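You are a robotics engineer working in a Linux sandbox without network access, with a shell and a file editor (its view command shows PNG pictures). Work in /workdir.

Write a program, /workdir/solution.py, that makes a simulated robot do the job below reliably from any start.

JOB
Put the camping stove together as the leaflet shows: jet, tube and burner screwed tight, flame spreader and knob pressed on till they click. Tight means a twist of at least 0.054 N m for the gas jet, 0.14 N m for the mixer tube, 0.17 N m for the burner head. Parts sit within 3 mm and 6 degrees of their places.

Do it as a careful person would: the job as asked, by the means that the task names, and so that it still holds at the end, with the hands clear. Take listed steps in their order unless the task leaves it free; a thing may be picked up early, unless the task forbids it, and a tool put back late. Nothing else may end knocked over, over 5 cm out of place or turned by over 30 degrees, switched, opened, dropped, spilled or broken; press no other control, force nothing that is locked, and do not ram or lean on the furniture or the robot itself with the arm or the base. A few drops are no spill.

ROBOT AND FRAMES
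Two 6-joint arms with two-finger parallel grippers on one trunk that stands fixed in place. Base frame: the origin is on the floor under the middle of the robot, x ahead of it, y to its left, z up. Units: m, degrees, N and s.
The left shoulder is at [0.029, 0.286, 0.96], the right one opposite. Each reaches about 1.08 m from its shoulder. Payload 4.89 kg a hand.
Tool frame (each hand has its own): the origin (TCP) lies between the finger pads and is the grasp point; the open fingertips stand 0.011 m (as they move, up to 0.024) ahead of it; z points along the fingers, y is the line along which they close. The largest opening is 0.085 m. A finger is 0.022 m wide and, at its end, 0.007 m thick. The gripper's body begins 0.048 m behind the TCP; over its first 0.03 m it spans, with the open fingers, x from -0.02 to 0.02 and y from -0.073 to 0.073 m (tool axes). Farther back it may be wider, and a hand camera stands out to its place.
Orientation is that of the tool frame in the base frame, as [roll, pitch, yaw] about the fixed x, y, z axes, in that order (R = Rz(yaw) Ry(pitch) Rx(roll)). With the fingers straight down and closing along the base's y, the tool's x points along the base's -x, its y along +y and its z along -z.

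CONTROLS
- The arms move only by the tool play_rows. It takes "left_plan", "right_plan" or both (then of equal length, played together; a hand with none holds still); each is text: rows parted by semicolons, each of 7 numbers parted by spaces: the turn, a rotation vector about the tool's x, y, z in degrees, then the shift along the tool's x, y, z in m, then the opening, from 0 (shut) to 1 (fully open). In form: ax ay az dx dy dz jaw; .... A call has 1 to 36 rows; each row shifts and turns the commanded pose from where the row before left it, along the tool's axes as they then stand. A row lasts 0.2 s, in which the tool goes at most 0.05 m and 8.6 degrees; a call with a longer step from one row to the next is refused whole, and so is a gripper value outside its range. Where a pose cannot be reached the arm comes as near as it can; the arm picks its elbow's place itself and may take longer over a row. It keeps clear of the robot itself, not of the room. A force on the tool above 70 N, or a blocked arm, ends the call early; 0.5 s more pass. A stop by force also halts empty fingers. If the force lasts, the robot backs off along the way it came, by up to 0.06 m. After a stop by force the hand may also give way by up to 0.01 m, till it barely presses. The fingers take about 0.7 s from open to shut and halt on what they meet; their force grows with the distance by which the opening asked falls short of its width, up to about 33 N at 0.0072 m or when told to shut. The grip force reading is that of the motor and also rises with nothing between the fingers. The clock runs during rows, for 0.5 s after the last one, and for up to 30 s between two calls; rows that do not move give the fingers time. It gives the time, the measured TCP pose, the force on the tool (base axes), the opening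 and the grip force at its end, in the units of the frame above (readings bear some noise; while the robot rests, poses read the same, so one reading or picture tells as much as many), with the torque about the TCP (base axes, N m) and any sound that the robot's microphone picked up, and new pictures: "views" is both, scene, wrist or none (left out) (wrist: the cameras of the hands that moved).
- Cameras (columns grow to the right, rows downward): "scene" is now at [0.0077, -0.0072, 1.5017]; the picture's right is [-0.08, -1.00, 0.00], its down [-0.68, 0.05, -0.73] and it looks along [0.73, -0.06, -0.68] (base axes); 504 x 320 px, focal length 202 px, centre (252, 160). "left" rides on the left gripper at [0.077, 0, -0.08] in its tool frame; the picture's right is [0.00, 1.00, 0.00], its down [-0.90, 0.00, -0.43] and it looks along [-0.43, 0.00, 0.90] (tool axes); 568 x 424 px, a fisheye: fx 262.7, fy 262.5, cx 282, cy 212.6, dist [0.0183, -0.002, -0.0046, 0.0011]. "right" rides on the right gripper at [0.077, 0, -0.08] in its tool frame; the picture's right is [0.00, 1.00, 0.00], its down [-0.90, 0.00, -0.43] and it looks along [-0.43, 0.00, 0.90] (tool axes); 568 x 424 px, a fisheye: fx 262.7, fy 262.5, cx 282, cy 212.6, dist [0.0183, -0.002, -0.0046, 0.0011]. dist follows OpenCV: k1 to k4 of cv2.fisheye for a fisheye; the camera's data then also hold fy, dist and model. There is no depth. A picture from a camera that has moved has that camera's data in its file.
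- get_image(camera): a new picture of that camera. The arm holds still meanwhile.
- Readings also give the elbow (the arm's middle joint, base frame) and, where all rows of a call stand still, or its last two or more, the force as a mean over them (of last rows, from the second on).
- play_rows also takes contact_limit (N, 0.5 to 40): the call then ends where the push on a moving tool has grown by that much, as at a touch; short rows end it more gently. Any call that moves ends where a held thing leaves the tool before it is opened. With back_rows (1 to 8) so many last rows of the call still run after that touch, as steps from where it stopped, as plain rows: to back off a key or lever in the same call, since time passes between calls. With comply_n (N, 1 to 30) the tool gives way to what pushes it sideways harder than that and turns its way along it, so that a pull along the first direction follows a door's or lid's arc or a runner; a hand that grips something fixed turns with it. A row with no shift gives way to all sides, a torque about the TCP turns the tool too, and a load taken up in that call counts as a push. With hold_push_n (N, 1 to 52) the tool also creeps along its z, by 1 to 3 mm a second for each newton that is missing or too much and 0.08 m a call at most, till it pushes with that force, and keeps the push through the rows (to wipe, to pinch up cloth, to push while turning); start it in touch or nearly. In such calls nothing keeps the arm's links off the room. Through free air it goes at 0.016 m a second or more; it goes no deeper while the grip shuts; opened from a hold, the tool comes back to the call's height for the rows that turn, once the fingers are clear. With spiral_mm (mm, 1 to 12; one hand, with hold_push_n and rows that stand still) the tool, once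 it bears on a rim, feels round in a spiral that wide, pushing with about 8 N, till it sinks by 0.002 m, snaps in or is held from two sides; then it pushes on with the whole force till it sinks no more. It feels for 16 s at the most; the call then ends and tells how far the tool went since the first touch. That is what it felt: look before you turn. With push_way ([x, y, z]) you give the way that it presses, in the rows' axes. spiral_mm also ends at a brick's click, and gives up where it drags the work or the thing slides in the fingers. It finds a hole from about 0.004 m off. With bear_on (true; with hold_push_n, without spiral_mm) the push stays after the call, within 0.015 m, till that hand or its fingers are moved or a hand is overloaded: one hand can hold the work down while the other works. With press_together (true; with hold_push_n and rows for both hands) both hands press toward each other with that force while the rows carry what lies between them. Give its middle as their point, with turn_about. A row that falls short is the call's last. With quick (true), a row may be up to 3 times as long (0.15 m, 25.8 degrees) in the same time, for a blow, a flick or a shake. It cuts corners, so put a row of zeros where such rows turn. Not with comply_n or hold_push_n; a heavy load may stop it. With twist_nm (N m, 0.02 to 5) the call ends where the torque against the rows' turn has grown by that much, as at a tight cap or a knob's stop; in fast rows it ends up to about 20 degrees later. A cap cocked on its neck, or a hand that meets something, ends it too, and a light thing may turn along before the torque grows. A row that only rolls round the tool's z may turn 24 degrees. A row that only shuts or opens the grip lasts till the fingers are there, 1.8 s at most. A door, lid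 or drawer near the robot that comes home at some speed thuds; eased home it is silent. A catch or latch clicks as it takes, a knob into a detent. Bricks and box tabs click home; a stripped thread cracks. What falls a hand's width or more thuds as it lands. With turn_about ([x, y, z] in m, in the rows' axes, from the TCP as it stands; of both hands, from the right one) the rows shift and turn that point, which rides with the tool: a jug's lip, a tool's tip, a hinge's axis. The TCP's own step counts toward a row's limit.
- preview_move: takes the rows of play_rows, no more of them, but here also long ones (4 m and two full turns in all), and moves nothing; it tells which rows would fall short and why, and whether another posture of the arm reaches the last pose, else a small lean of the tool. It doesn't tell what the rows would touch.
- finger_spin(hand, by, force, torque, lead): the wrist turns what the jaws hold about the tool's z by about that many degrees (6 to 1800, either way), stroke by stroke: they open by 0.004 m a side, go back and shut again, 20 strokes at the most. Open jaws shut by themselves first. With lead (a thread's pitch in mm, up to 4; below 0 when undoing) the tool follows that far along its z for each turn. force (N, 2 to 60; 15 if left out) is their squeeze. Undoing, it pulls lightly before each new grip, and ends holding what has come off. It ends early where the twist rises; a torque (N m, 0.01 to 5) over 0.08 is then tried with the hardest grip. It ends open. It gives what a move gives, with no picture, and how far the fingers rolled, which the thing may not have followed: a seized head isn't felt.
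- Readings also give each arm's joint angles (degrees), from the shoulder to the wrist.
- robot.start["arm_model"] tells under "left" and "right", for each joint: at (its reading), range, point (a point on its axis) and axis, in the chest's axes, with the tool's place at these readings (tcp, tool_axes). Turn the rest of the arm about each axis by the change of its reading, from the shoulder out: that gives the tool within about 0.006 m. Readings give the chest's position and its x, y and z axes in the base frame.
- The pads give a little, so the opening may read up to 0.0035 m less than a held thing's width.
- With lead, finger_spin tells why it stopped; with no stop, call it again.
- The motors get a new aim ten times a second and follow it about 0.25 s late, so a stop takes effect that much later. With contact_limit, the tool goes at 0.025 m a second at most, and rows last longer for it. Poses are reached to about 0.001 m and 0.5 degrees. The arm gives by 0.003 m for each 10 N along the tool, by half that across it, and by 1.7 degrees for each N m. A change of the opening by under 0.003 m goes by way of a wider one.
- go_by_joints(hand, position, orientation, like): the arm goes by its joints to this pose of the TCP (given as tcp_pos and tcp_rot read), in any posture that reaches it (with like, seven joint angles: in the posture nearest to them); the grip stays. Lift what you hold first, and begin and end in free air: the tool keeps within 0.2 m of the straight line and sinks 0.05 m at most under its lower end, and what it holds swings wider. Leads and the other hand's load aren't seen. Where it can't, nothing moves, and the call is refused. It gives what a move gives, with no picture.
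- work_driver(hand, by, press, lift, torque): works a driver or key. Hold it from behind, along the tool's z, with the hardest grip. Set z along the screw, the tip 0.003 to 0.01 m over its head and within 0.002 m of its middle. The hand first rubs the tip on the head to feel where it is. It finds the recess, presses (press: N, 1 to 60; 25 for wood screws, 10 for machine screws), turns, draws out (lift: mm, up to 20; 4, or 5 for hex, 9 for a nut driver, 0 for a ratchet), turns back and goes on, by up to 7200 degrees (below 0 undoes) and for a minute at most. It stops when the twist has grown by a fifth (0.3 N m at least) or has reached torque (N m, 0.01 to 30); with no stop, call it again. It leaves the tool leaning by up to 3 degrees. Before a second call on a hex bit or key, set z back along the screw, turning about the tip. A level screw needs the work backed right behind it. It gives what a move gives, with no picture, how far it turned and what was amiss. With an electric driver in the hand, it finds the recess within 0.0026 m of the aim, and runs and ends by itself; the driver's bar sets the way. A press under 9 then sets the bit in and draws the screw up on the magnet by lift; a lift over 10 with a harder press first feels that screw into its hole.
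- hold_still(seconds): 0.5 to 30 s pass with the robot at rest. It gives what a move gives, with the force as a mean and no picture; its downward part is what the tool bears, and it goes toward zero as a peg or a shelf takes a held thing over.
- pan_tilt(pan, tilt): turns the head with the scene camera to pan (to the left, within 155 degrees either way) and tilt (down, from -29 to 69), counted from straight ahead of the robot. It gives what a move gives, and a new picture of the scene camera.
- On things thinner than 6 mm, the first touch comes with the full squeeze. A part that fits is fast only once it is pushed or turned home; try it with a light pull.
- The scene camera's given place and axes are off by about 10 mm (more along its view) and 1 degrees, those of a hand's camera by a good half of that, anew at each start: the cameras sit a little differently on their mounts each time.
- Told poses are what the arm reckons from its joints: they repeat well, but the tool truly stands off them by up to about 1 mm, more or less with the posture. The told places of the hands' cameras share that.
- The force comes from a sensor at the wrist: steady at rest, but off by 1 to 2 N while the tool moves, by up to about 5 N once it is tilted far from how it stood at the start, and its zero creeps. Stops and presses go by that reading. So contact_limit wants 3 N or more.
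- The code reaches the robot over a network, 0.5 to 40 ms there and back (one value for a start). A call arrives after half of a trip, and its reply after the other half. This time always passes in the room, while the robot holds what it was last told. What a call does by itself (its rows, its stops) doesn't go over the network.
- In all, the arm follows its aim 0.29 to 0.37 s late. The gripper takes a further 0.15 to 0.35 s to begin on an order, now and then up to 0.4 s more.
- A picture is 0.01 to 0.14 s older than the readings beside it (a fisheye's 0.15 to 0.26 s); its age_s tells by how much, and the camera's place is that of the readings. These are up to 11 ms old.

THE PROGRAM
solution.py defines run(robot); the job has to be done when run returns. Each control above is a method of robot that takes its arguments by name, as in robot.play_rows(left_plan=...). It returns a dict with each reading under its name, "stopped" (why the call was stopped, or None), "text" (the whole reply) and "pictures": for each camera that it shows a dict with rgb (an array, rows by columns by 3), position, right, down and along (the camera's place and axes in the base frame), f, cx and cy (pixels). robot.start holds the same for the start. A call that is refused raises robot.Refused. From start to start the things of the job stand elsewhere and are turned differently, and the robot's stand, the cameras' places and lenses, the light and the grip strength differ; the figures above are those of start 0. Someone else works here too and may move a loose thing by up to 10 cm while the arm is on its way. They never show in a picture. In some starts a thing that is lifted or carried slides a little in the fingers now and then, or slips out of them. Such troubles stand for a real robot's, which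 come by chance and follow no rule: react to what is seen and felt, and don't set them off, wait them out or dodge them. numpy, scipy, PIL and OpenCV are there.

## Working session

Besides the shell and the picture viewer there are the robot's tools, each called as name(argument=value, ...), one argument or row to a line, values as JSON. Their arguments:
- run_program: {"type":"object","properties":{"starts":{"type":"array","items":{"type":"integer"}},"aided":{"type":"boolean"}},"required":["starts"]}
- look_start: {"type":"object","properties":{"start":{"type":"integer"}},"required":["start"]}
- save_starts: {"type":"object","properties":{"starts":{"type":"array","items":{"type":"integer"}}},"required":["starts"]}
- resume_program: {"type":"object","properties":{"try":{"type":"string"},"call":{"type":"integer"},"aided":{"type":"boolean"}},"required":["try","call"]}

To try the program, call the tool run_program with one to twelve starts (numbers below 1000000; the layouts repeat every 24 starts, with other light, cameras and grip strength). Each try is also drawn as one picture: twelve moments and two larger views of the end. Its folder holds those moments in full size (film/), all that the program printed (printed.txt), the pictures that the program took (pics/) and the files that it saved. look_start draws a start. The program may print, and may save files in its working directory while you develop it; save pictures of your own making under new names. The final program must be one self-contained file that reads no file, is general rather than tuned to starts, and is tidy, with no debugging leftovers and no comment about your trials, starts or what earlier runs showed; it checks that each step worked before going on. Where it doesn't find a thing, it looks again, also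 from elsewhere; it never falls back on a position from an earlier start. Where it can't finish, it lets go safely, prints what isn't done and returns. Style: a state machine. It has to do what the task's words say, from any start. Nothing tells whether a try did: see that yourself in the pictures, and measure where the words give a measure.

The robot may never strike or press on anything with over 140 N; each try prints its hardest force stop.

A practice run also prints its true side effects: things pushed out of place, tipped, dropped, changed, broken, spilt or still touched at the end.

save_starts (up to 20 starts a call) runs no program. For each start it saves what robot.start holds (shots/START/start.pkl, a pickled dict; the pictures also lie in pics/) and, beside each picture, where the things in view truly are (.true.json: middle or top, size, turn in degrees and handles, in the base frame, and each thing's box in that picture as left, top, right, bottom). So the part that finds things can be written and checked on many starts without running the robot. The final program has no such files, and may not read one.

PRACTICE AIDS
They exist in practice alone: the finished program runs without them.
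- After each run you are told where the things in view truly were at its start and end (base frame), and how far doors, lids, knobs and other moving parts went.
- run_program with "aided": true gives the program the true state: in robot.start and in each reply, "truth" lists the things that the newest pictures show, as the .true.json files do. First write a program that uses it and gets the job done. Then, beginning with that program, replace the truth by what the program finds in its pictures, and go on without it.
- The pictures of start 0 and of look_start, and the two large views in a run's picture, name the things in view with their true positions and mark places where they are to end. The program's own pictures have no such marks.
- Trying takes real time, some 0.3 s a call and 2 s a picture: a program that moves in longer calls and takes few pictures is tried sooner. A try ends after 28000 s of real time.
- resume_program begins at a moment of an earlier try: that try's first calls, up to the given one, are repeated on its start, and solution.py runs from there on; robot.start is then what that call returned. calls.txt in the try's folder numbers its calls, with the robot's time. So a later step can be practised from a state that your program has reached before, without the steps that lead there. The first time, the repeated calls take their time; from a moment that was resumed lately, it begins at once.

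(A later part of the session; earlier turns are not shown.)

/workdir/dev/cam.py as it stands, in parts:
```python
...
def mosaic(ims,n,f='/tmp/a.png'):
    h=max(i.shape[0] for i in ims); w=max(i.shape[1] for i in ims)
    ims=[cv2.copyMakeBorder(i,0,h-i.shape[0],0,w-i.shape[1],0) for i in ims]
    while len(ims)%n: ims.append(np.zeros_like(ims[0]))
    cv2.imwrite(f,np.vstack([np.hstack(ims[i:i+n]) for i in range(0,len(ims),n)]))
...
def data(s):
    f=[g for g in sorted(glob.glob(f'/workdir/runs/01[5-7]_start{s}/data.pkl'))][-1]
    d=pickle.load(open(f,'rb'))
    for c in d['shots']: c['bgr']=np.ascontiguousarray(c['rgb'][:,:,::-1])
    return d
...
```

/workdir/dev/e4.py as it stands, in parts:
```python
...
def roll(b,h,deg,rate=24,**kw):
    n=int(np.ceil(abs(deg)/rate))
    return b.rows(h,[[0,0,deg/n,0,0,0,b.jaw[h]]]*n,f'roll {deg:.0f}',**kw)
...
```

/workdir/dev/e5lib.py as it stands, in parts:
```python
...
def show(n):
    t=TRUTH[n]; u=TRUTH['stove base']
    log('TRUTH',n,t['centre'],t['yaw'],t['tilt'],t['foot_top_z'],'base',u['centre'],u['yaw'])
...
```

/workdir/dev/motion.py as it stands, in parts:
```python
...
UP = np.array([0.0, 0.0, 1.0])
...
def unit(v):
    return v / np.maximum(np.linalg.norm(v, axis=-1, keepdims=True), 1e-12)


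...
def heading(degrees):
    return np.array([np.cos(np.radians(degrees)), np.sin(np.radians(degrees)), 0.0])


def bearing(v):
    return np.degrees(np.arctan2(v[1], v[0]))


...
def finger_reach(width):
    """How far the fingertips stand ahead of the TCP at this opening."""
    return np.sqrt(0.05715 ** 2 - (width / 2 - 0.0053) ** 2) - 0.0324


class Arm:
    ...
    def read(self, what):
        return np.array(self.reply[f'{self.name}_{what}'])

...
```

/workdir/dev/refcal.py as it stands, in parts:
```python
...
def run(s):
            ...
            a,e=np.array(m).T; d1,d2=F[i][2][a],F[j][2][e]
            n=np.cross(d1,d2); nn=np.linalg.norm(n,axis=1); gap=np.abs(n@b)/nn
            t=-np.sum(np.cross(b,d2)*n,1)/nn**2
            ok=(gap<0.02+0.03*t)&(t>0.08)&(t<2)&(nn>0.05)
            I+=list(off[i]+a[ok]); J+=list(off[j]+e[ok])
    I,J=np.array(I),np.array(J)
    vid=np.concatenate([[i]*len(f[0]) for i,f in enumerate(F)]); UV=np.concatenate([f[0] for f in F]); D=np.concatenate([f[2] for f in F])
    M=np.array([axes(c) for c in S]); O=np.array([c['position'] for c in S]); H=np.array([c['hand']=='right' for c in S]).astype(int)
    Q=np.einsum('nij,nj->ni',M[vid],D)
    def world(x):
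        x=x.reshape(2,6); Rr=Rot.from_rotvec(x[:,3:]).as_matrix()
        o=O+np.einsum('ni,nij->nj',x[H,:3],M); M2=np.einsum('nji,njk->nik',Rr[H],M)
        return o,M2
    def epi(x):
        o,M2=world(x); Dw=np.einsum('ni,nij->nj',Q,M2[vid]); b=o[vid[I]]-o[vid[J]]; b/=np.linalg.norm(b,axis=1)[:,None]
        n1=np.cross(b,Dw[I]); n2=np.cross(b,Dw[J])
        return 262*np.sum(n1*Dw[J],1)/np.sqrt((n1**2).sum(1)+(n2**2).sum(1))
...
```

View /tmp/a.png

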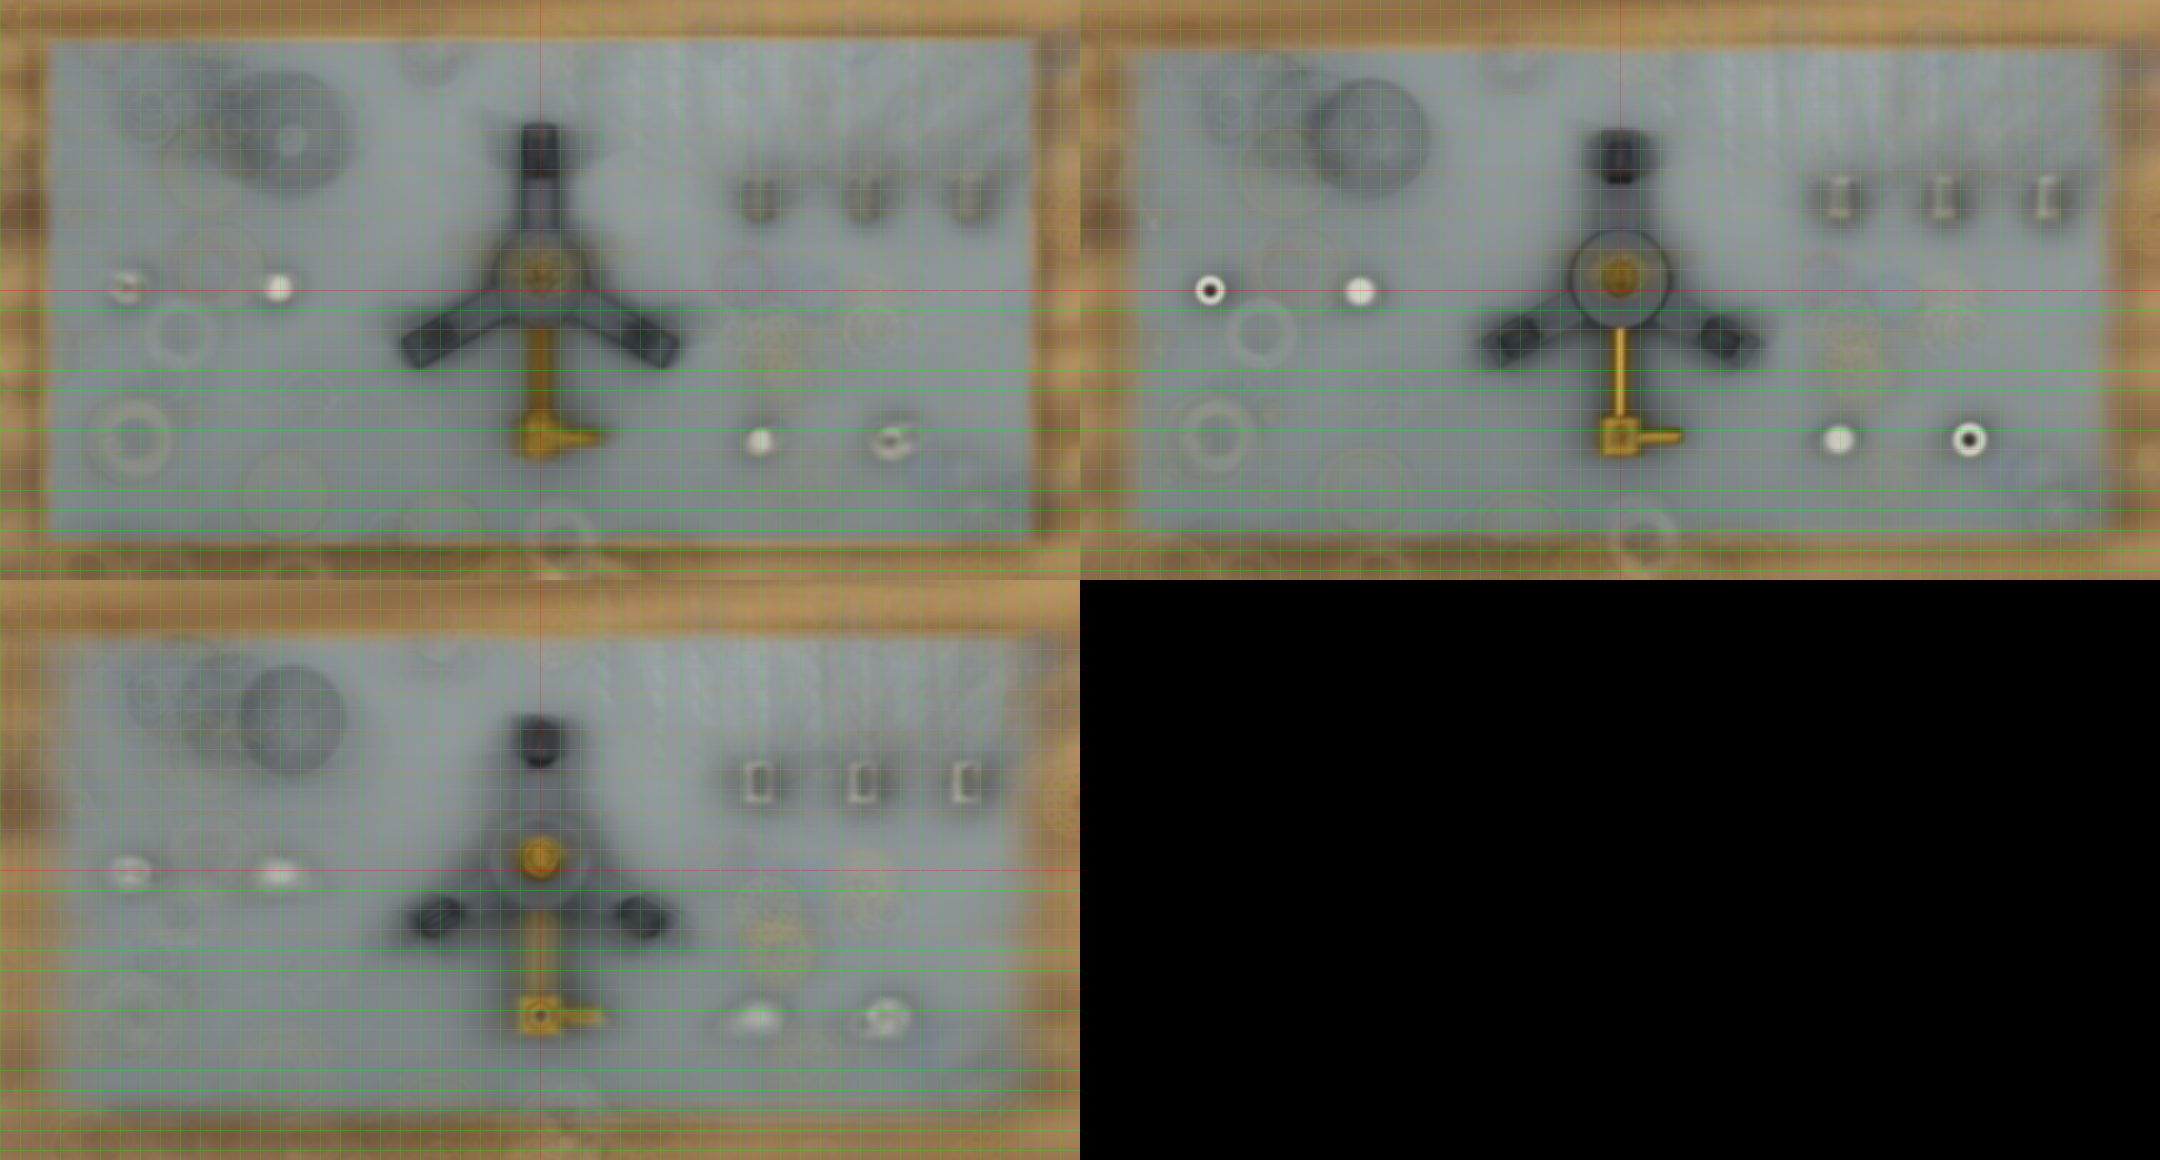

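```bash
cd /workdir/dev; cat > shapes.py <<'E'


MM = 0.001
RASTER = 0.1


def spin(degrees, about='z'):
    return Rotation.from_euler(about, degrees, degrees=True).as_matrix()


def along(a, b, gap):
    """Evenly spread points between a and b."""
    count = max(int(round(np.linalg.norm(np.subtract(b, a)) / gap)), 1)
    return a + np.outer((np.arange(count) + 0.5) / count, np.subtract(b, a))


def box(x0, x1, y0, y1):
    return [(x0, y0), (x1, y0), (x1, y1), (x0, y1)]


def lifted(flat, z):
    return np.column_stack([flat, np.broadcast_to(z, len(flat))])


class Solid:
    """A body made from a flat outline, set at a place in its shape. Lengths are in mm."""

    def __init__(self, outlines, at, turn):
        self.outlines = [np.array(outline, float) for outline in outlines]
        self.at, self.turn = np.array(at, float), np.eye(3) if turn is None else turn
        self.sides = [(a, b) for o in self.outlines for a, b in zip(o, np.roll(o, -1, axis=0))]
        self.corner = self.outlines[0].min(axis=0) - 1
        size = ((self.outlines[0].max(axis=0) + 1 - self.corner) / RASTER).astype(int)
        drawing = np.zeros(size[::-1], np.uint8)
        cv2.fillPoly(drawing, [np.int32((o - self.corner) / RASTER) for o in self.outlines], 1)
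        self.core = cv2.erode(drawing, np.ones((5, 5))).T > 0

    def within(self, u, v):
        i = np.clip((u - self.corner[0]) / RASTER, 0, self.core.shape[0] - 1).astype(int)
        j = np.clip((v - self.corner[1]) / RASTER, 0, self.core.shape[1] - 1).astype(int)
        return self.core[i, j]


class Spun(Solid):
    """A turned body, given by its section (radius, height)."""

    def __init__(self, section, at=(0, 0, 0), turn=None):
        super().__init__([section], at, turn)

    def holds(self, p):
        return self.within(np.maximum(np.hypot(p[..., 0], p[..., 1]), 0.4), p[..., 2])

    @staticmethod
    def circle(r, z, gap):
        count = max(int(2 * np.pi * r / gap), 8)
        ring = np.exp(2j * np.pi * (np.arange(count) + 0.5) / count)
        return lifted(r * np.column_stack([ring.real, ring.imag]), z), lifted(np.column_stack([-ring.imag, ring.real]), 0)

    def edges(self, eye, gap):
        for (before, _), ((r, z), after) in zip(self.sides[-1:] + self.sides, self.sides):
            (dr, dz), length = unit(after - (r, z)), np.linalg.norm(after - (r, z))
            if r > 0 and unit((r, z) - before) @ (dr, dz) < 0.93:
                yield self.circle(r, z, gap)
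            cosine = (r * dz + (eye[2] - z) * dr) / (dz * np.hypot(eye[0], eye[1]) + 1e-9)
            if abs(cosine) < 1 and max(r, after[0]) > 0 and length > gap / 2:
                for angle in bearing(eye) + np.degrees(np.arccos(cosine)) * np.array([1, -1]):
                    line = along((r, z), after, gap) @ [heading(angle), UP]
                    yield line, np.tile(dr * heading(angle) + dz * UP, (len(line), 1))

    def skin(self, gap):
        return np.vstack([self.circle(r, z, gap)[0] for a, b in self.sides for r, z in [a, *along(a, b, gap)]])


class Slab(Solid):
    """A flat outline, perhaps with a hole, drawn out between two heights."""

    def __init__(self, outline, low, high, hole=None, at=(0, 0, 0), turn=None):
        super().__init__([outline] + ([hole] if hole else []), at, turn)
        self.low, self.high = low, high

    def holds(self, p):
        return self.within(p[..., 0], p[..., 1]) & (p[..., 2] > self.low + 0.2) & (p[..., 2] < self.high - 0.2)

    def edges(self, eye, gap):
        for a, b in self.sides:
            corners = np.array([(*b, self.low), (*a, self.low), (*a, self.high), (*b, self.high)])
            for start, end in zip(corners, corners[1:]):
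                line = along(start, end, gap)
                yield line, np.tile(unit(end - start), (len(line), 1))

    def skin(self, gap):
        rim = np.vstack([[a, *along(a, b, gap)] for a, b in self.sides])
        face = (np.argwhere(self.core[::int(gap / RASTER), ::int(gap / RASTER)]) * int(gap / RASTER) * RASTER + self.corner)
        walls = [lifted(rim, z) for z in np.linspace(self.low, self.high, int((self.high - self.low) / gap) + 2)]
        return np.vstack(walls + [lifted(face, self.low), lifted(face, self.high)])


class Shape:
    """Solids joined into one body. It answers in metres."""

    RAY = np.concatenate([[0], np.arange(0.5, 12, 1), np.arange(12, 70, 1.7)])

    def __init__(self, *solids):
        self.solids = solids

    def holds(self, p):
        return np.any([s.holds((p / MM - s.at) @ s.turn) for s in self.solids], axis=0)

    def hides(self, p, eye):
        return self.holds(p[:, None] + unit(eye - p)[:, None] * self.RAY[:, None] * MM).any(axis=1)

    def edges(self, eye, gap):
        """Points and directions of the edges that show from `eye`."""
        lines = [((p @ s.turn.T + s.at) * MM, t @ s.turn.T)
                 for s in self.solids for p, t in s.edges((eye / MM - s.at) @ s.turn, gap / MM)]
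        points, tangents = map(np.vstack, zip(*lines))
        shown = ~self.hides(points, eye) & (np.abs(np.sum(unit(eye - points) * tangents, axis=1)) < 0.95)
        return points[shown], tangents[shown]

    @cache
    def skin(self, gap=MM):
        return np.vstack([(s.skin(gap / MM) @ s.turn.T + s.at) * MM for s in self.solids])


class Wire:
    """Straight edges (mm) that always show."""

    def __init__(self, lines, gap):
        pieces = [(along(np.array(a, float), b, gap) * MM, unit(np.subtract(b, a))) for a, b in lines]
        self.points = np.vstack([p for p, _ in pieces])
        self.tangents = np.vstack([np.tile(t, (len(p), 1)) for p, t in pieces])

    def edges(self, eye, gap):
        return self.points, self.tangents


class Thing:
    """A shape at a place."""

    def __init__(self, shape, p, R):
        self.shape, self.p, self.R = shape, np.array(p, float), R

    @property
    def axis(self):
        return self.R[:, 2]

    def world(self, points):
        return points @ self.R.T + self.p

    def local(self, points):
        return (points - self.p) @ self.R
E
cat > view.py <<'E'


CAMERA_PLACE = np.array([0.077, 0.0, -0.08])
CAMERA_AXES = np.array([[0, 1, 0], [-0.9026, 0, -0.4305], [-0.4305, 0, 0.9026]]).T


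def sample(image, uv):
    flat = uv.reshape(len(uv), -1, 2).astype(np.float32)
    values = cv2.remap(image, flat, None, cv2.INTER_LINEAR, borderMode=cv2.BORDER_CONSTANT)
    return values.reshape(uv.shape[:-1] + image.shape[2:])


class View:
    """A picture of a hand's camera; `mount` is that camera's place in the tool frame."""

    def __init__(self, picture, tcp, width, mount):
        told = np.array([picture['right'], picture['down'], picture['along']]).T
        self.hand = Thing(None, tcp, Rotation.from_matrix(told @ CAMERA_AXES.T).as_matrix())
        self.mount, self.width = mount, width
        self.focal = np.array([picture['f'], picture['fy']])
        self.centre = np.array([picture['cx'], picture['cy']])
        self.bend = np.append(picture['dist'][::-1], 1)
        self.rgb = cv2.GaussianBlur(np.asarray(picture['rgb'], np.float32), (0, 0), 0.6)
        rows, columns = self.rgb.shape[:2]
        self.tone = self.rgb / np.median(self.rgb[:rows // 2, columns // 4:-columns // 4])
        free = np.zeros((rows, columns), np.uint8)
        free[3:-3] = cv2.circle(free.copy(), np.int32(self.centre), int(1.05 * picture['f']), 1, -1)[3:-3]
        self.frame = free.astype(np.float32)
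        for solid in gripper_solids(width):
            corners = self.project(self.hand.world(Shape(solid).skin(4 * MM)))
            cv2.fillConvexPoly(free, cv2.convexHull(np.int32(corners)), 0)
        self.free = cv2.erode(free, np.ones((5, 5))).astype(np.float32)

    @property
    def eye(self):
        return self.hand.world(self.mount.p)

    def project(self, points):
        q = (points - self.eye) @ (self.hand.R @ self.mount.R)
        off = np.hypot(q[..., 0], q[..., 1]) + 1e-12
        angle = np.minimum(np.arctan2(off, q[..., 2]), 1.5)
        return self.centre + self.focal * q[..., :2] * (angle * np.polyval(self.bend, angle ** 2) / off)[..., None]

    def find_edges(self, points, tangents, reach, mask, image=None):
        """For model edges: how far across them (pixels) the picture has one, how clearly, and pixels per metre."""
        uv = self.project(points)
        slope = np.stack([self.project(points + 1e-5 * e) - uv for e in np.eye(3)], axis=-1) / 1e-5
        run = unit(np.einsum('nij,nj->ni', slope, tangents))
        across = run[:, ::-1] * (1, -1)
        steps = np.arange(-reach - 1, reach + 1.01, 0.5)
        strip = uv[:, None, None] + steps[:, None, None] * across[:, None, None] + np.array([-1, 0, 1])[:, None] * run[:, None, None]
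        line = sample(self.tone if image is None else image, strip).mean(axis=2)
        rise = np.linalg.norm(line[:, 2:] - line[:, :-2], axis=-1) / (line[:, 1:-1].mean(axis=-1) + 0.3)
        before, here, after = rise[:, :-2], rise[:, 1:-1], rise[:, 2:]
        clear = here ** 2 / (here ** 2 + 0.06 ** 2) * (here >= before) * (here > after)
        best = np.argmax(np.sqrt(here) * clear * np.exp(-(steps[2:-2] / reach) ** 2), axis=1)
        before, here, after, clear = (a[np.arange(len(uv)), best] for a in (before, here, after, clear))
        offset = steps[2:-2][best] + 0.25 * np.clip((after - before) / (2 * here - before - after + 1e-9), -1, 1)
        return offset, clear * (sample(mask, uv) > 0.99), np.einsum('ni,nij->nj', across, slope)


def twisted(thing, step):
    thing.p, thing.R = thing.p + step[:3], Rotation.from_rotvec(step[3:]).as_matrix() @ thing.R


def adjust(leeway, sights, reaches):
    """Moves things and camera mounts till the model's edges lie on those of the pictures.

    `leeway` gives for each thing or mount that may move how far it may be off (3 shifts, 3 turns);
    `sights` are (view, thing, held) triples: a held thing's place is in the tool frame.
    """
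    slots = {thing: slice(6 * k, 6 * k + 6) for k, thing in enumerate(leeway)}
    stiffness = np.concatenate([1 / np.square(v) for v in leeway.values()])
    moved = np.zeros(len(stiffness))
    models = []
    for view, thing, held in sights:
        eye = thing.local(view.mount.p if held else view.eye)
        models.append(thing.shape.edges(eye, 1.5 * np.linalg.norm(eye) / view.focal[0]))
    for reach in reaches:
        blocks = []
        for (view, thing, held), (points, tangents) in zip(sights, models):
            arms, tangents = points @ thing.R.T, tangents @ thing.R.T
            frame = view.hand if held else Thing(None, np.zeros(3), np.eye(3))
            points = frame.world(arms + thing.p)
            offset, clear, slope = view.find_edges(points, tangents @ frame.R.T, reach, view.frame if held else view.free)
            rows = np.zeros((len(points), len(moved)))
            if thing in slots:
                rows[:, slots[thing]] = np.hstack([slope @ frame.R, np.cross(arms, slope @ frame.R)])
            if view.mount in slots:
                rows[:, slots[view.mount]] = -np.hstack([slope @ view.hand.R, np.cross(points - view.eye, slope) @ view.hand.R])
            blocks.append((rows, offset, clear))
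        rows, offset, clear = map(np.concatenate, zip(*blocks))
        step = np.zeros(len(moved))
        for _ in range(4):
            weight = clear / (1 + ((offset - rows @ step) / (0.15 * reach + 0.25)) ** 2) ** 2
            step = np.linalg.solve(rows.T * weight @ rows + np.diag(stiffness), rows.T @ (weight * offset) - stiffness * moved)
        moved += step
        for thing, slot in slots.items():
            twisted(thing, step[slot])
    return weight
E
cat > kit.py <<'E'


def rod(radius, low, high, **place):
    return Spun([(0, low), (radius, low), (radius, high), (0, high)], **place)


def ring(inner, outer, low, high, **place):
    return Spun([(inner, low), (outer, low), (outer, high), (inner, high)], **place)


@cache
def gripper_solids(width):
    half, tip = width / 2 / MM, finger_reach(width) / MM
    finger = [(half, tip), (half + 7, tip), (half + 13, tip - 8), (half + 13, tip - 38), (half, tip - 38)]
    links = [(half - 2, tip - 34), (half + 32, tip - 42), (half + 32, tip - 58), (55, -80), (0, -80), (8, -66)]
    flat = np.array([[0, 0, 1], [1, 0, 0], [0, 1, 0]])
    return [Slab(np.multiply(outline, (side, 1)), -thick, thick, turn=flat)
            for outline, thick in ((finger, 11), (links, 19)) for side in (1, -1)] + [Slab(box(-31, 31, -37, 37), -100, -62)]


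OPEN_FINGERS = Wire([(np.multiply(a, (1, side, 1)), np.multiply(b, (1, side, 1))) for side in (1, -1) for a, b in [
    ((11, 44.5, 7.2), (11, 48.8, 7.2)), ((11, 44.0, 6), (11, 44.0, -22)), ((11, 49.3, 6), (11, 49.3, 1)),
    ((-11, 42.6, 5), (-11, 42.6, -22)), ((10, 42.6, 7.2), (-10, 42.6, 7.2))]], 0.5)
MAT = Wire([((*a, 0), (*b, 0)) for a, b in Solid([box(-126, 126, -246, 246)], (0, 0, 0), None).sides[:4]], 4) if 0 else Wire([((*a, 0), (*b, 0)) for a, b in zip(box(-126, 126, -246, 246), np.roll(box(-126, 126, -246, 246), -1, axis=0))], 4)
PEGS = Shape(ring(3.3, 7, 0, 11, at=(0, 205, 0)), rod(7, 0, 8, at=(0, 130, 0)), rod(7, 0, 8, at=(-75, -110, 0)), ring(3.3, 8, 0, 12, at=(-75, -175, 0)))
E
cat > head.py <<'E'
from functools import cache

import cv2
E
cat > lib.py <<'E'
import pickle,glob,sys,time
for _f in 'head motion shapes view kit'.split()+[f for f in ('see','plan') if glob.glob(f'/workdir/dev/{f}.py')]:
    exec(compile(open(f'/workdir/dev/{_f}.py').read(),_f+'.py','exec'))
import cam
from cam import mosaic
np.set_printoptions(precision=2,suppress=True,linewidth=220)
def load(s,cal=None):
    d=cam.data(s); mounts={h:Thing(None,CAMERA_PLACE,CAMERA_AXES.copy()) for h in('left','right')}
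    if cal:
        for h,(p,R) in pickle.load(open(f'/workdir/dev/ref/{cal}{s}.pkl','rb'))['mounts'].items(): mounts[h].p,mounts[h].R=p,R
    V=[]
    for c in d['shots']:
        v=View(c,c['tcp'][0],round(c['width'],3),mounts[c['hand']]); v.tag=c['tag']; v.truth={t['name']:t for t in c['truth']}; v.name=c['hand']; V.append(v)
    return V,mounts,d['truth']
def overlay(v,things,centre,size,px=300,held=False,draw=True):
    centre=v.hand.world(centre) if held else np.array(centre)
    d=unit(centre-v.eye); ex=unit(np.cross(d,v.hand.R[:,0]*-1)); ey=np.cross(d,ex); D=np.linalg.norm(centre-v.eye)
    g=(np.arange(px)+.5)/px*size-size/2
    P=centre+g[None,:,None]*ex+g[:,None,None]*ey
    m=cv2.remap(v.tone,v.project(P).astype(np.float32),None,cv2.INTER_CUBIC)[:,:,::-1]
    m=np.ascontiguousarray(np.clip(np.maximum(m,0)**.75*140,0,255).astype(np.uint8))
    for t in things if draw else []:
        W=t.world(t.shape.edges(t.local(v.mount.p if held else v.eye),size/px*5)[0])
        if held: W=v.hand.world(W)
        q=W-v.eye; q=q*(D/(q@d))[:,None]
        for x,y in np.c_[q@ex,q@ey]/size*px+px/2: cv2.circle(m,(int(x),int(y)),0,(255,0,255),-1); m[int(y):int(y)+2,int(x):int(x)+1]=(255,0,255) if 0<x<px and 0<y<px else m[int(y):int(y)+2,int(x):int(x)+1]
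    return m
E
cat > t1.py <<'E'
from lib import *
LOOSE=[.02]*3+[.02]*3
for s in map(int,sys.argv[1:]):
    t0=time.time(); V,mounts,T=load(s); S=[v for v in V if v.tag=='survey']
    c=np.array(T['stove base']['centre'])+[0.001,0,0]; c[2]=.751
    mat=Thing(MAT,c,np.eye(3)); fing=Thing(OPEN_FINGERS,np.zeros(3),np.eye(3)); pegs=Thing(PEGS,c,np.eye(3))
    x=np.load(f'ref/he{s}.npy')
    for k,m in enumerate(mounts.values()): m.p=m.p+m.R@x[k,:3]; m.R=m.R@Rotation.from_rotvec(x[k,3:]).as_matrix()
    lee={m:LOOSE for m in mounts.values()}
    adjust(lee,[(v,mat,False) for v in V],[12,8,5,3,2])
    w=adjust(lee,[(v,t,False) for v in V for t in (mat,pegs)],[3,2,2])
    print(s,[np.r_[(m.p-CAMERA_PLACE)*1000,Rotation.from_matrix(m.R@CAMERA_AXES.T).as_rotvec(degrees=True)] for m in mounts.values()],w.sum().round(),round(time.time()-t0,1))
    pickle.dump(dict(mounts={h:(m.p,m.R) for h,m in mounts.items()}),open(f'ref/a{s}.pkl','wb'))
E
python3 t1.py 11 13; python3 -c "
from lib import *
V,mounts,T=load(11,'a'); c=np.array(T['stove base']['centre'])+[0.001,0,0]; c[2]=.751
mat=Thing(MAT,c,np.eye(3)); fing=Thing(OPEN_FINGERS,np.zeros(3),np.eye(3)); pegs=Thing(PEGS,c,np.eye(3))
B=[v for v in V if v.tag=='burner head']
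ims=[overlay(v,[mat,pegs],c+[-.08,-.17,0],.16,500) for v in B[:2]]+[overlay(B[0],[fing],np.array([0,0,-.01]),.15,500,True)]
ims.append((B[0].rgb[:,:,::-1]*(.5+.5*B[0].free[...,None])+60*(1-B[0].free[...,None])).astype(np.uint8))
mosaic(ims,2)"
```

```text
11 [array([-4.97, -2.77,  3.35,  0.73,  0.57,  0.16]), array([-7.37, -3.31,  7.05, -0.07,  0.35,  0.26])] 4749.0 3.2
13 [array([-0.57, -4.28,  1.82, -0.39, -0.28,  0.19]), array([-1.63, -1.21,  2.2 ,  0.39, -0.37, -0.  ])] 5431.0 3.0
```

View /tmp/a.png

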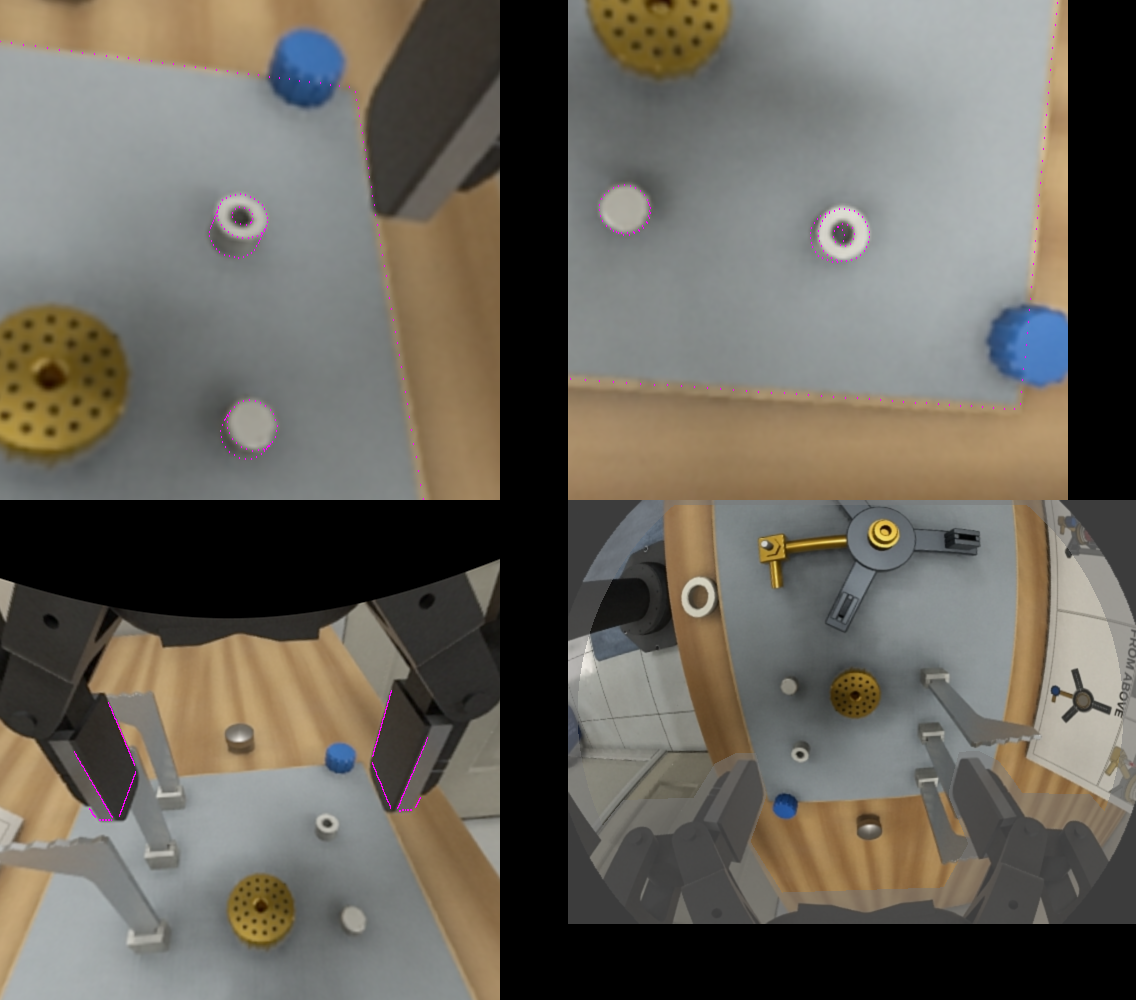

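```bash
cd /workdir/dev; export OMP_NUM_THREADS=1 OPENBLAS_NUM_THREADS=1; python3 - <<'E'
import numpy as np
x=np.load('ref/he21.npy'); x[:,2]+=0.013; np.save('ref/he21.npy',x)
E
(python3 t1.py $(seq 0 11) & python3 t1.py $(seq 12 23); wait) | sort -n | sed 's/array//g' | awk '{print $1,$(NF-1)}' | tr '\n' ';'
cat >> lib.py <<'E'
class Dims:
    """accumulates edge residuals per model element"""
    def __init__(s): s.g={}
    def add(s,v,t,held=False,reach=2):
        eye=t.local(v.mount.p if held else v.eye); gap=1.5*np.linalg.norm(eye)/262; L=[]
        if isinstance(t.shape,Wire):
            P,Tn=t.shape.points,t.shape.tangents; cut=np.where((np.linalg.norm(np.diff(P,axis=0),axis=1)>1.3*np.median(np.linalg.norm(np.diff(P,axis=0),axis=1)))|(np.abs(np.diff(Tn,axis=0)).sum(1)>.01))[0]+1
            for p,tn in zip(np.split(P,cut),np.split(Tn,cut)):
                B=np.array([e for e in np.eye(3) if abs(e@tn[0])<.8][:2]); L.append((('line',tuple((p.mean(0)*1000).round(1)),'d'+''.join('xyz'[np.argmax(b)] for b in B)),p,tn,np.broadcast_to(B,(len(p),2,3))))
        else:
            for k,so in enumerate(t.shape.solids):
                for p,tn in so.edges((eye/MM-so.at)@so.turn,gap/MM):
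                    if isinstance(so,Spun):
                        rad=unit(p*[1,1,0]); B=np.stack([rad,0*rad+UP],1); r=np.hypot(p[:,0],p[:,1])
                        if np.ptp(p[:,2])<1e-6 and np.ptp(r)<1e-6 and len(p)>=8: key=(k,'circ',round(r[0],2),round(p[0,2],2))
                        else: key=(k,'sil',round(r.mean(),2),round(p[:,2].mean(),2))
                    else:
                        n1=unit(np.cross(tn[0],UP)) if abs(tn[0,2])<.5 else np.array([1.,0,0]); n2=UP if abs(tn[0,2])<.5 else np.array([0,1.,0])
                        n1=n1*np.sign(n1[np.argmax(np.abs(n1))]); B=np.broadcast_to([n1,n2],(len(p),2,3)); key=(k,'line',tuple(p.mean(0).round(1).tolist()),'d'+'xyz'[np.argmax(np.abs(n1))]+'xyz'[np.argmax(n2)])
                    L.append((key,(p@so.turn.T+so.at)*MM,tn@so.turn.T,B@so.turn.T))
        keys=[l[0] for l in L]; ids=np.concatenate([[i]*len(l[1]) for i,l in enumerate(L)]); P,Tn,B=[np.concatenate([l[j] for l in L]) for j in(1,2,3)]
        if not isinstance(t.shape,Wire):
            ok=~t.shape.hides(P,eye)&(np.abs(np.sum(unit(eye-P)*Tn,1))<.95); P,Tn,B,ids=P[ok],Tn[ok],B[ok],ids[ok]
        R=v.hand.R@t.R if held else t.R; W=v.hand.world(t.world(P)) if held else t.world(P)
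        off,cl,sl=v.find_edges(W,Tn@R.T,reach,v.frame if held else v.free); seen=sample(v.frame if held else v.free,v.project(W))>.99
        J=np.einsum('nkj,nj->nk',B,sl@R)*MM
        for i in np.unique(ids[seen]): m=(ids==i)&seen; s.g.setdefault(keys[i],[]).append(np.c_[J[m],off[m],cl[m]])
    def show(s,least=100,merge=lambda k:k):
        G={}
        for k,a in s.g.items(): G.setdefault(merge(k),[]).extend(a)
        for k in sorted(G,key=str):
            a=np.vstack(G[k]); x=np.zeros(2)
            if len(a)<least: continue
            for _ in range(15):
                w=a[:,3]/(1+((a[:,2]-a[:,:2]@x)/.6)**2)**2; H=a[:,:2].T*w@a[:,:2]; x=np.linalg.solve(H+np.eye(2)*w.sum()*.004,a[:,:2].T@(w*a[:,2]))
            print(str(k).replace('np.float64',''),'n',len(a),'d',x,'q',round(w.mean(),2))
def cal(s,name): return pickle.load(open(f'/workdir/dev/ref/{name}{s}.pkl','rb'))
E
cat > t2.py <<'E'
from lib import *
D=[Dims() for _ in range(3)]
for s in range(24):
    V,mounts,T=load(s,'a'); c=np.array(T['stove base']['centre'])+[0.001,0,0]; c[2]=.751
    for v in V[::2]:
        D[0].add(v,Thing(MAT,c,np.eye(3))); D[1].add(v,Thing(PEGS,c,np.eye(3))); D[2].add(v,Thing(OPEN_FINGERS,np.zeros(3),np.eye(3)),True,4)
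for d in D: d.show()
E
python3 t2.py
```

```text
0 3703.0;1 4725.0;2 5814.0;3 5579.0;4 5415.0;5 4255.0;6 2655.0;7 4613.0;8 4874.0;9 4022.0;10 5613.0;11 4749.0;12 4728.0;13 5431.0;14 4835.0;15 4502.0;16 4819.0;17 4900.0;18 4625.0;19 5139.0;20 3804.0;21 3148.0;22 3862.0;23 4255.0;('line', ((-126.0), (-0.0), (0.0)), 'dxz') n 38120 d [-0.04 -0.27] q 0.3
('line', ((0.0), (-246.0), (0.0)), 'dyz') n 16385 d [ 0.1 -0.1] q 0.33
('line', ((0.0), (246.0), (0.0)), 'dyz') n 17811 d [-0.14 -0.39] q 0.39
('line', ((126.0), (0.0), (0.0)), 'dxz') n 28993 d [ 0.2  -0.11] q 0.33
(0, 'circ', (3.3), (0.0)) n 405 d [-0.36  1.18] q 0.25
(0, 'circ', (3.3), (11.0)) n 3518 d [-0.79 -0.22] q 0.46
(0, 'circ', (7.0), (0.0)) n 4306 d [-0.13 -0.35] q 0.36
(0, 'circ', (7.0), (11.0)) n 7479 d [0.2  0.23] q 0.49
(0, 'sil', (3.3), (5.5)) n 610 d [-0.77 -0.  ] q 0.43
(0, 'sil', (7.0), (5.5)) n 3504 d [-0.15  0.  ] q 0.34
(1, 'circ', (7.0), (0.0)) n 4835 d [-0.25 -0.37] q 0.37
(1, 'circ', (7.0), (8.0)) n 8427 d [-0.05  0.23] q 0.47
(1, 'sil', (7.0), (4.0)) n 2894 d [-0.29 -0.  ] q 0.32
(2, 'circ', (7.0), (0.0)) n 4401 d [-0.26 -0.38] q 0.36
(2, 'circ', (7.0), (8.0)) n 7840 d [-0.11  0.22] q 0.46
(2, 'sil', (7.0), (4.0)) n 2528 d [-0.42 -0.  ] q 0.31
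(3, 'circ', (3.3), (0.0)) n 421 d [ 0.22 -1.2 ] q 0.23
(3, 'circ', (3.3), (12.0)) n 3517 d [-0.58 -1.27] q 0.45
(3, 'circ', (8.0), (0.0)) n 4734 d [-0.28 -0.54] q 0.35
(3, 'circ', (8.0), (12.0)) n 8587 d [ 0.22 -0.72] q 0.48
(3, 'sil', (3.3), (6.0)) n 601 d [-0.53 -0.  ] q 0.42
(3, 'sil', (8.0), (6.0)) n 3510 d [-0.15  0.  ] q 0.35
('line', ((-11.0), (-42.6), (-8.5)), 'dxy') n 31104 d [ 0.13 -0.1 ] q 0.48
('line', ((-11.0), (42.6), (-8.5)), 'dxy') n 31104 d [0.44 0.22] q 0.44
('line', ((0.0), (-42.6), (7.2)), 'dyz') n 23040 d [0.73 1.84] q 0.27
('line', ((0.0), (42.6), (7.2)), 'dyz') n 23040 d [-0.76  1.28] q 0.28
('line', ((11.0), (-44.0), (-8.0)), 'dxy') n 32256 d [-0.16  0.03] q 0.46
('line', ((11.0), (-46.6), (7.2)), 'dxz') n 5184 d [0.01 0.6 ] q 0.31
('line', ((11.0), (-49.3), (3.5)), 'dxy') n 5760 d [-0.17  0.26] q 0.38
('line', ((11.0), (44.0), (-8.0)), 'dxy') n 32256 d [ 0.44 -0.14] q 0.44
('line', ((11.0), (46.6), (7.2)), 'dxz') n 5184 d [0.26 0.25] q 0.34
('line', ((11.0), (49.3), (3.5)), 'dxy') n 5760 d [ 0.42 -0.42] q 0.4
```

```bash
cd /workdir/dev; cat >> kit.py <<'E'
HEXAGON = [heading(60 * k)[:2] for k in range(6)]
BASE = Shape(
    Spun([(0, 0), (25, 0), (25, 14), (23, 16), (9, 16), (9, 29), (7, 31), (7, 36.5), (5.5, 38), (4, 38), (3, 37), (3, 28), (0, 28)]),
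    *[Slab(box(15, 77, -9, 9), 0, 6, turn=spin(a)) for a in (0, 120, 240)],
    *[Slab(box(50, 70, -5.5, 5.5), 5, 27, box(53.5, 66.5, -2, 2), turn=spin(a)) for a in (0, 120, 240)],
    rod(5, 20, 72, at=(0, 0, 10), turn=spin(-90, 'y')), Slab(box(-87, -69, -9, 9), 0, 19),
    rod(4, 5, 30, at=(-78, 0, 10), turn=spin(90, 'x')), rod(2.7, 18, 34, at=(-78, 0, 0)))
E
python3 -c "
from lib import *
V,mounts,T=load(11,'a'); c=np.array(T['stove base']['centre'])+[0.006,0,0]; c[2]=.751
b=Thing(BASE,c,np.eye(3))
B=[v for v in V if v.tag in('air collar','priming dish','wind guard','wick ring')]
B=sorted(B,key=lambda v:-sample(v.free,v.project(b.world(BASE.skin(.005)))).mean()/np.linalg.norm(v.eye-c))[:2]+[v for v in V if v.tag=='stove base'][1:2]
ims=[overlay(v,[b],c+[-.01,0,0.015],.17,700,draw=k) for k in(0,1) for v in B]
mosaic(ims,3)"
```

```text
(no output)
```

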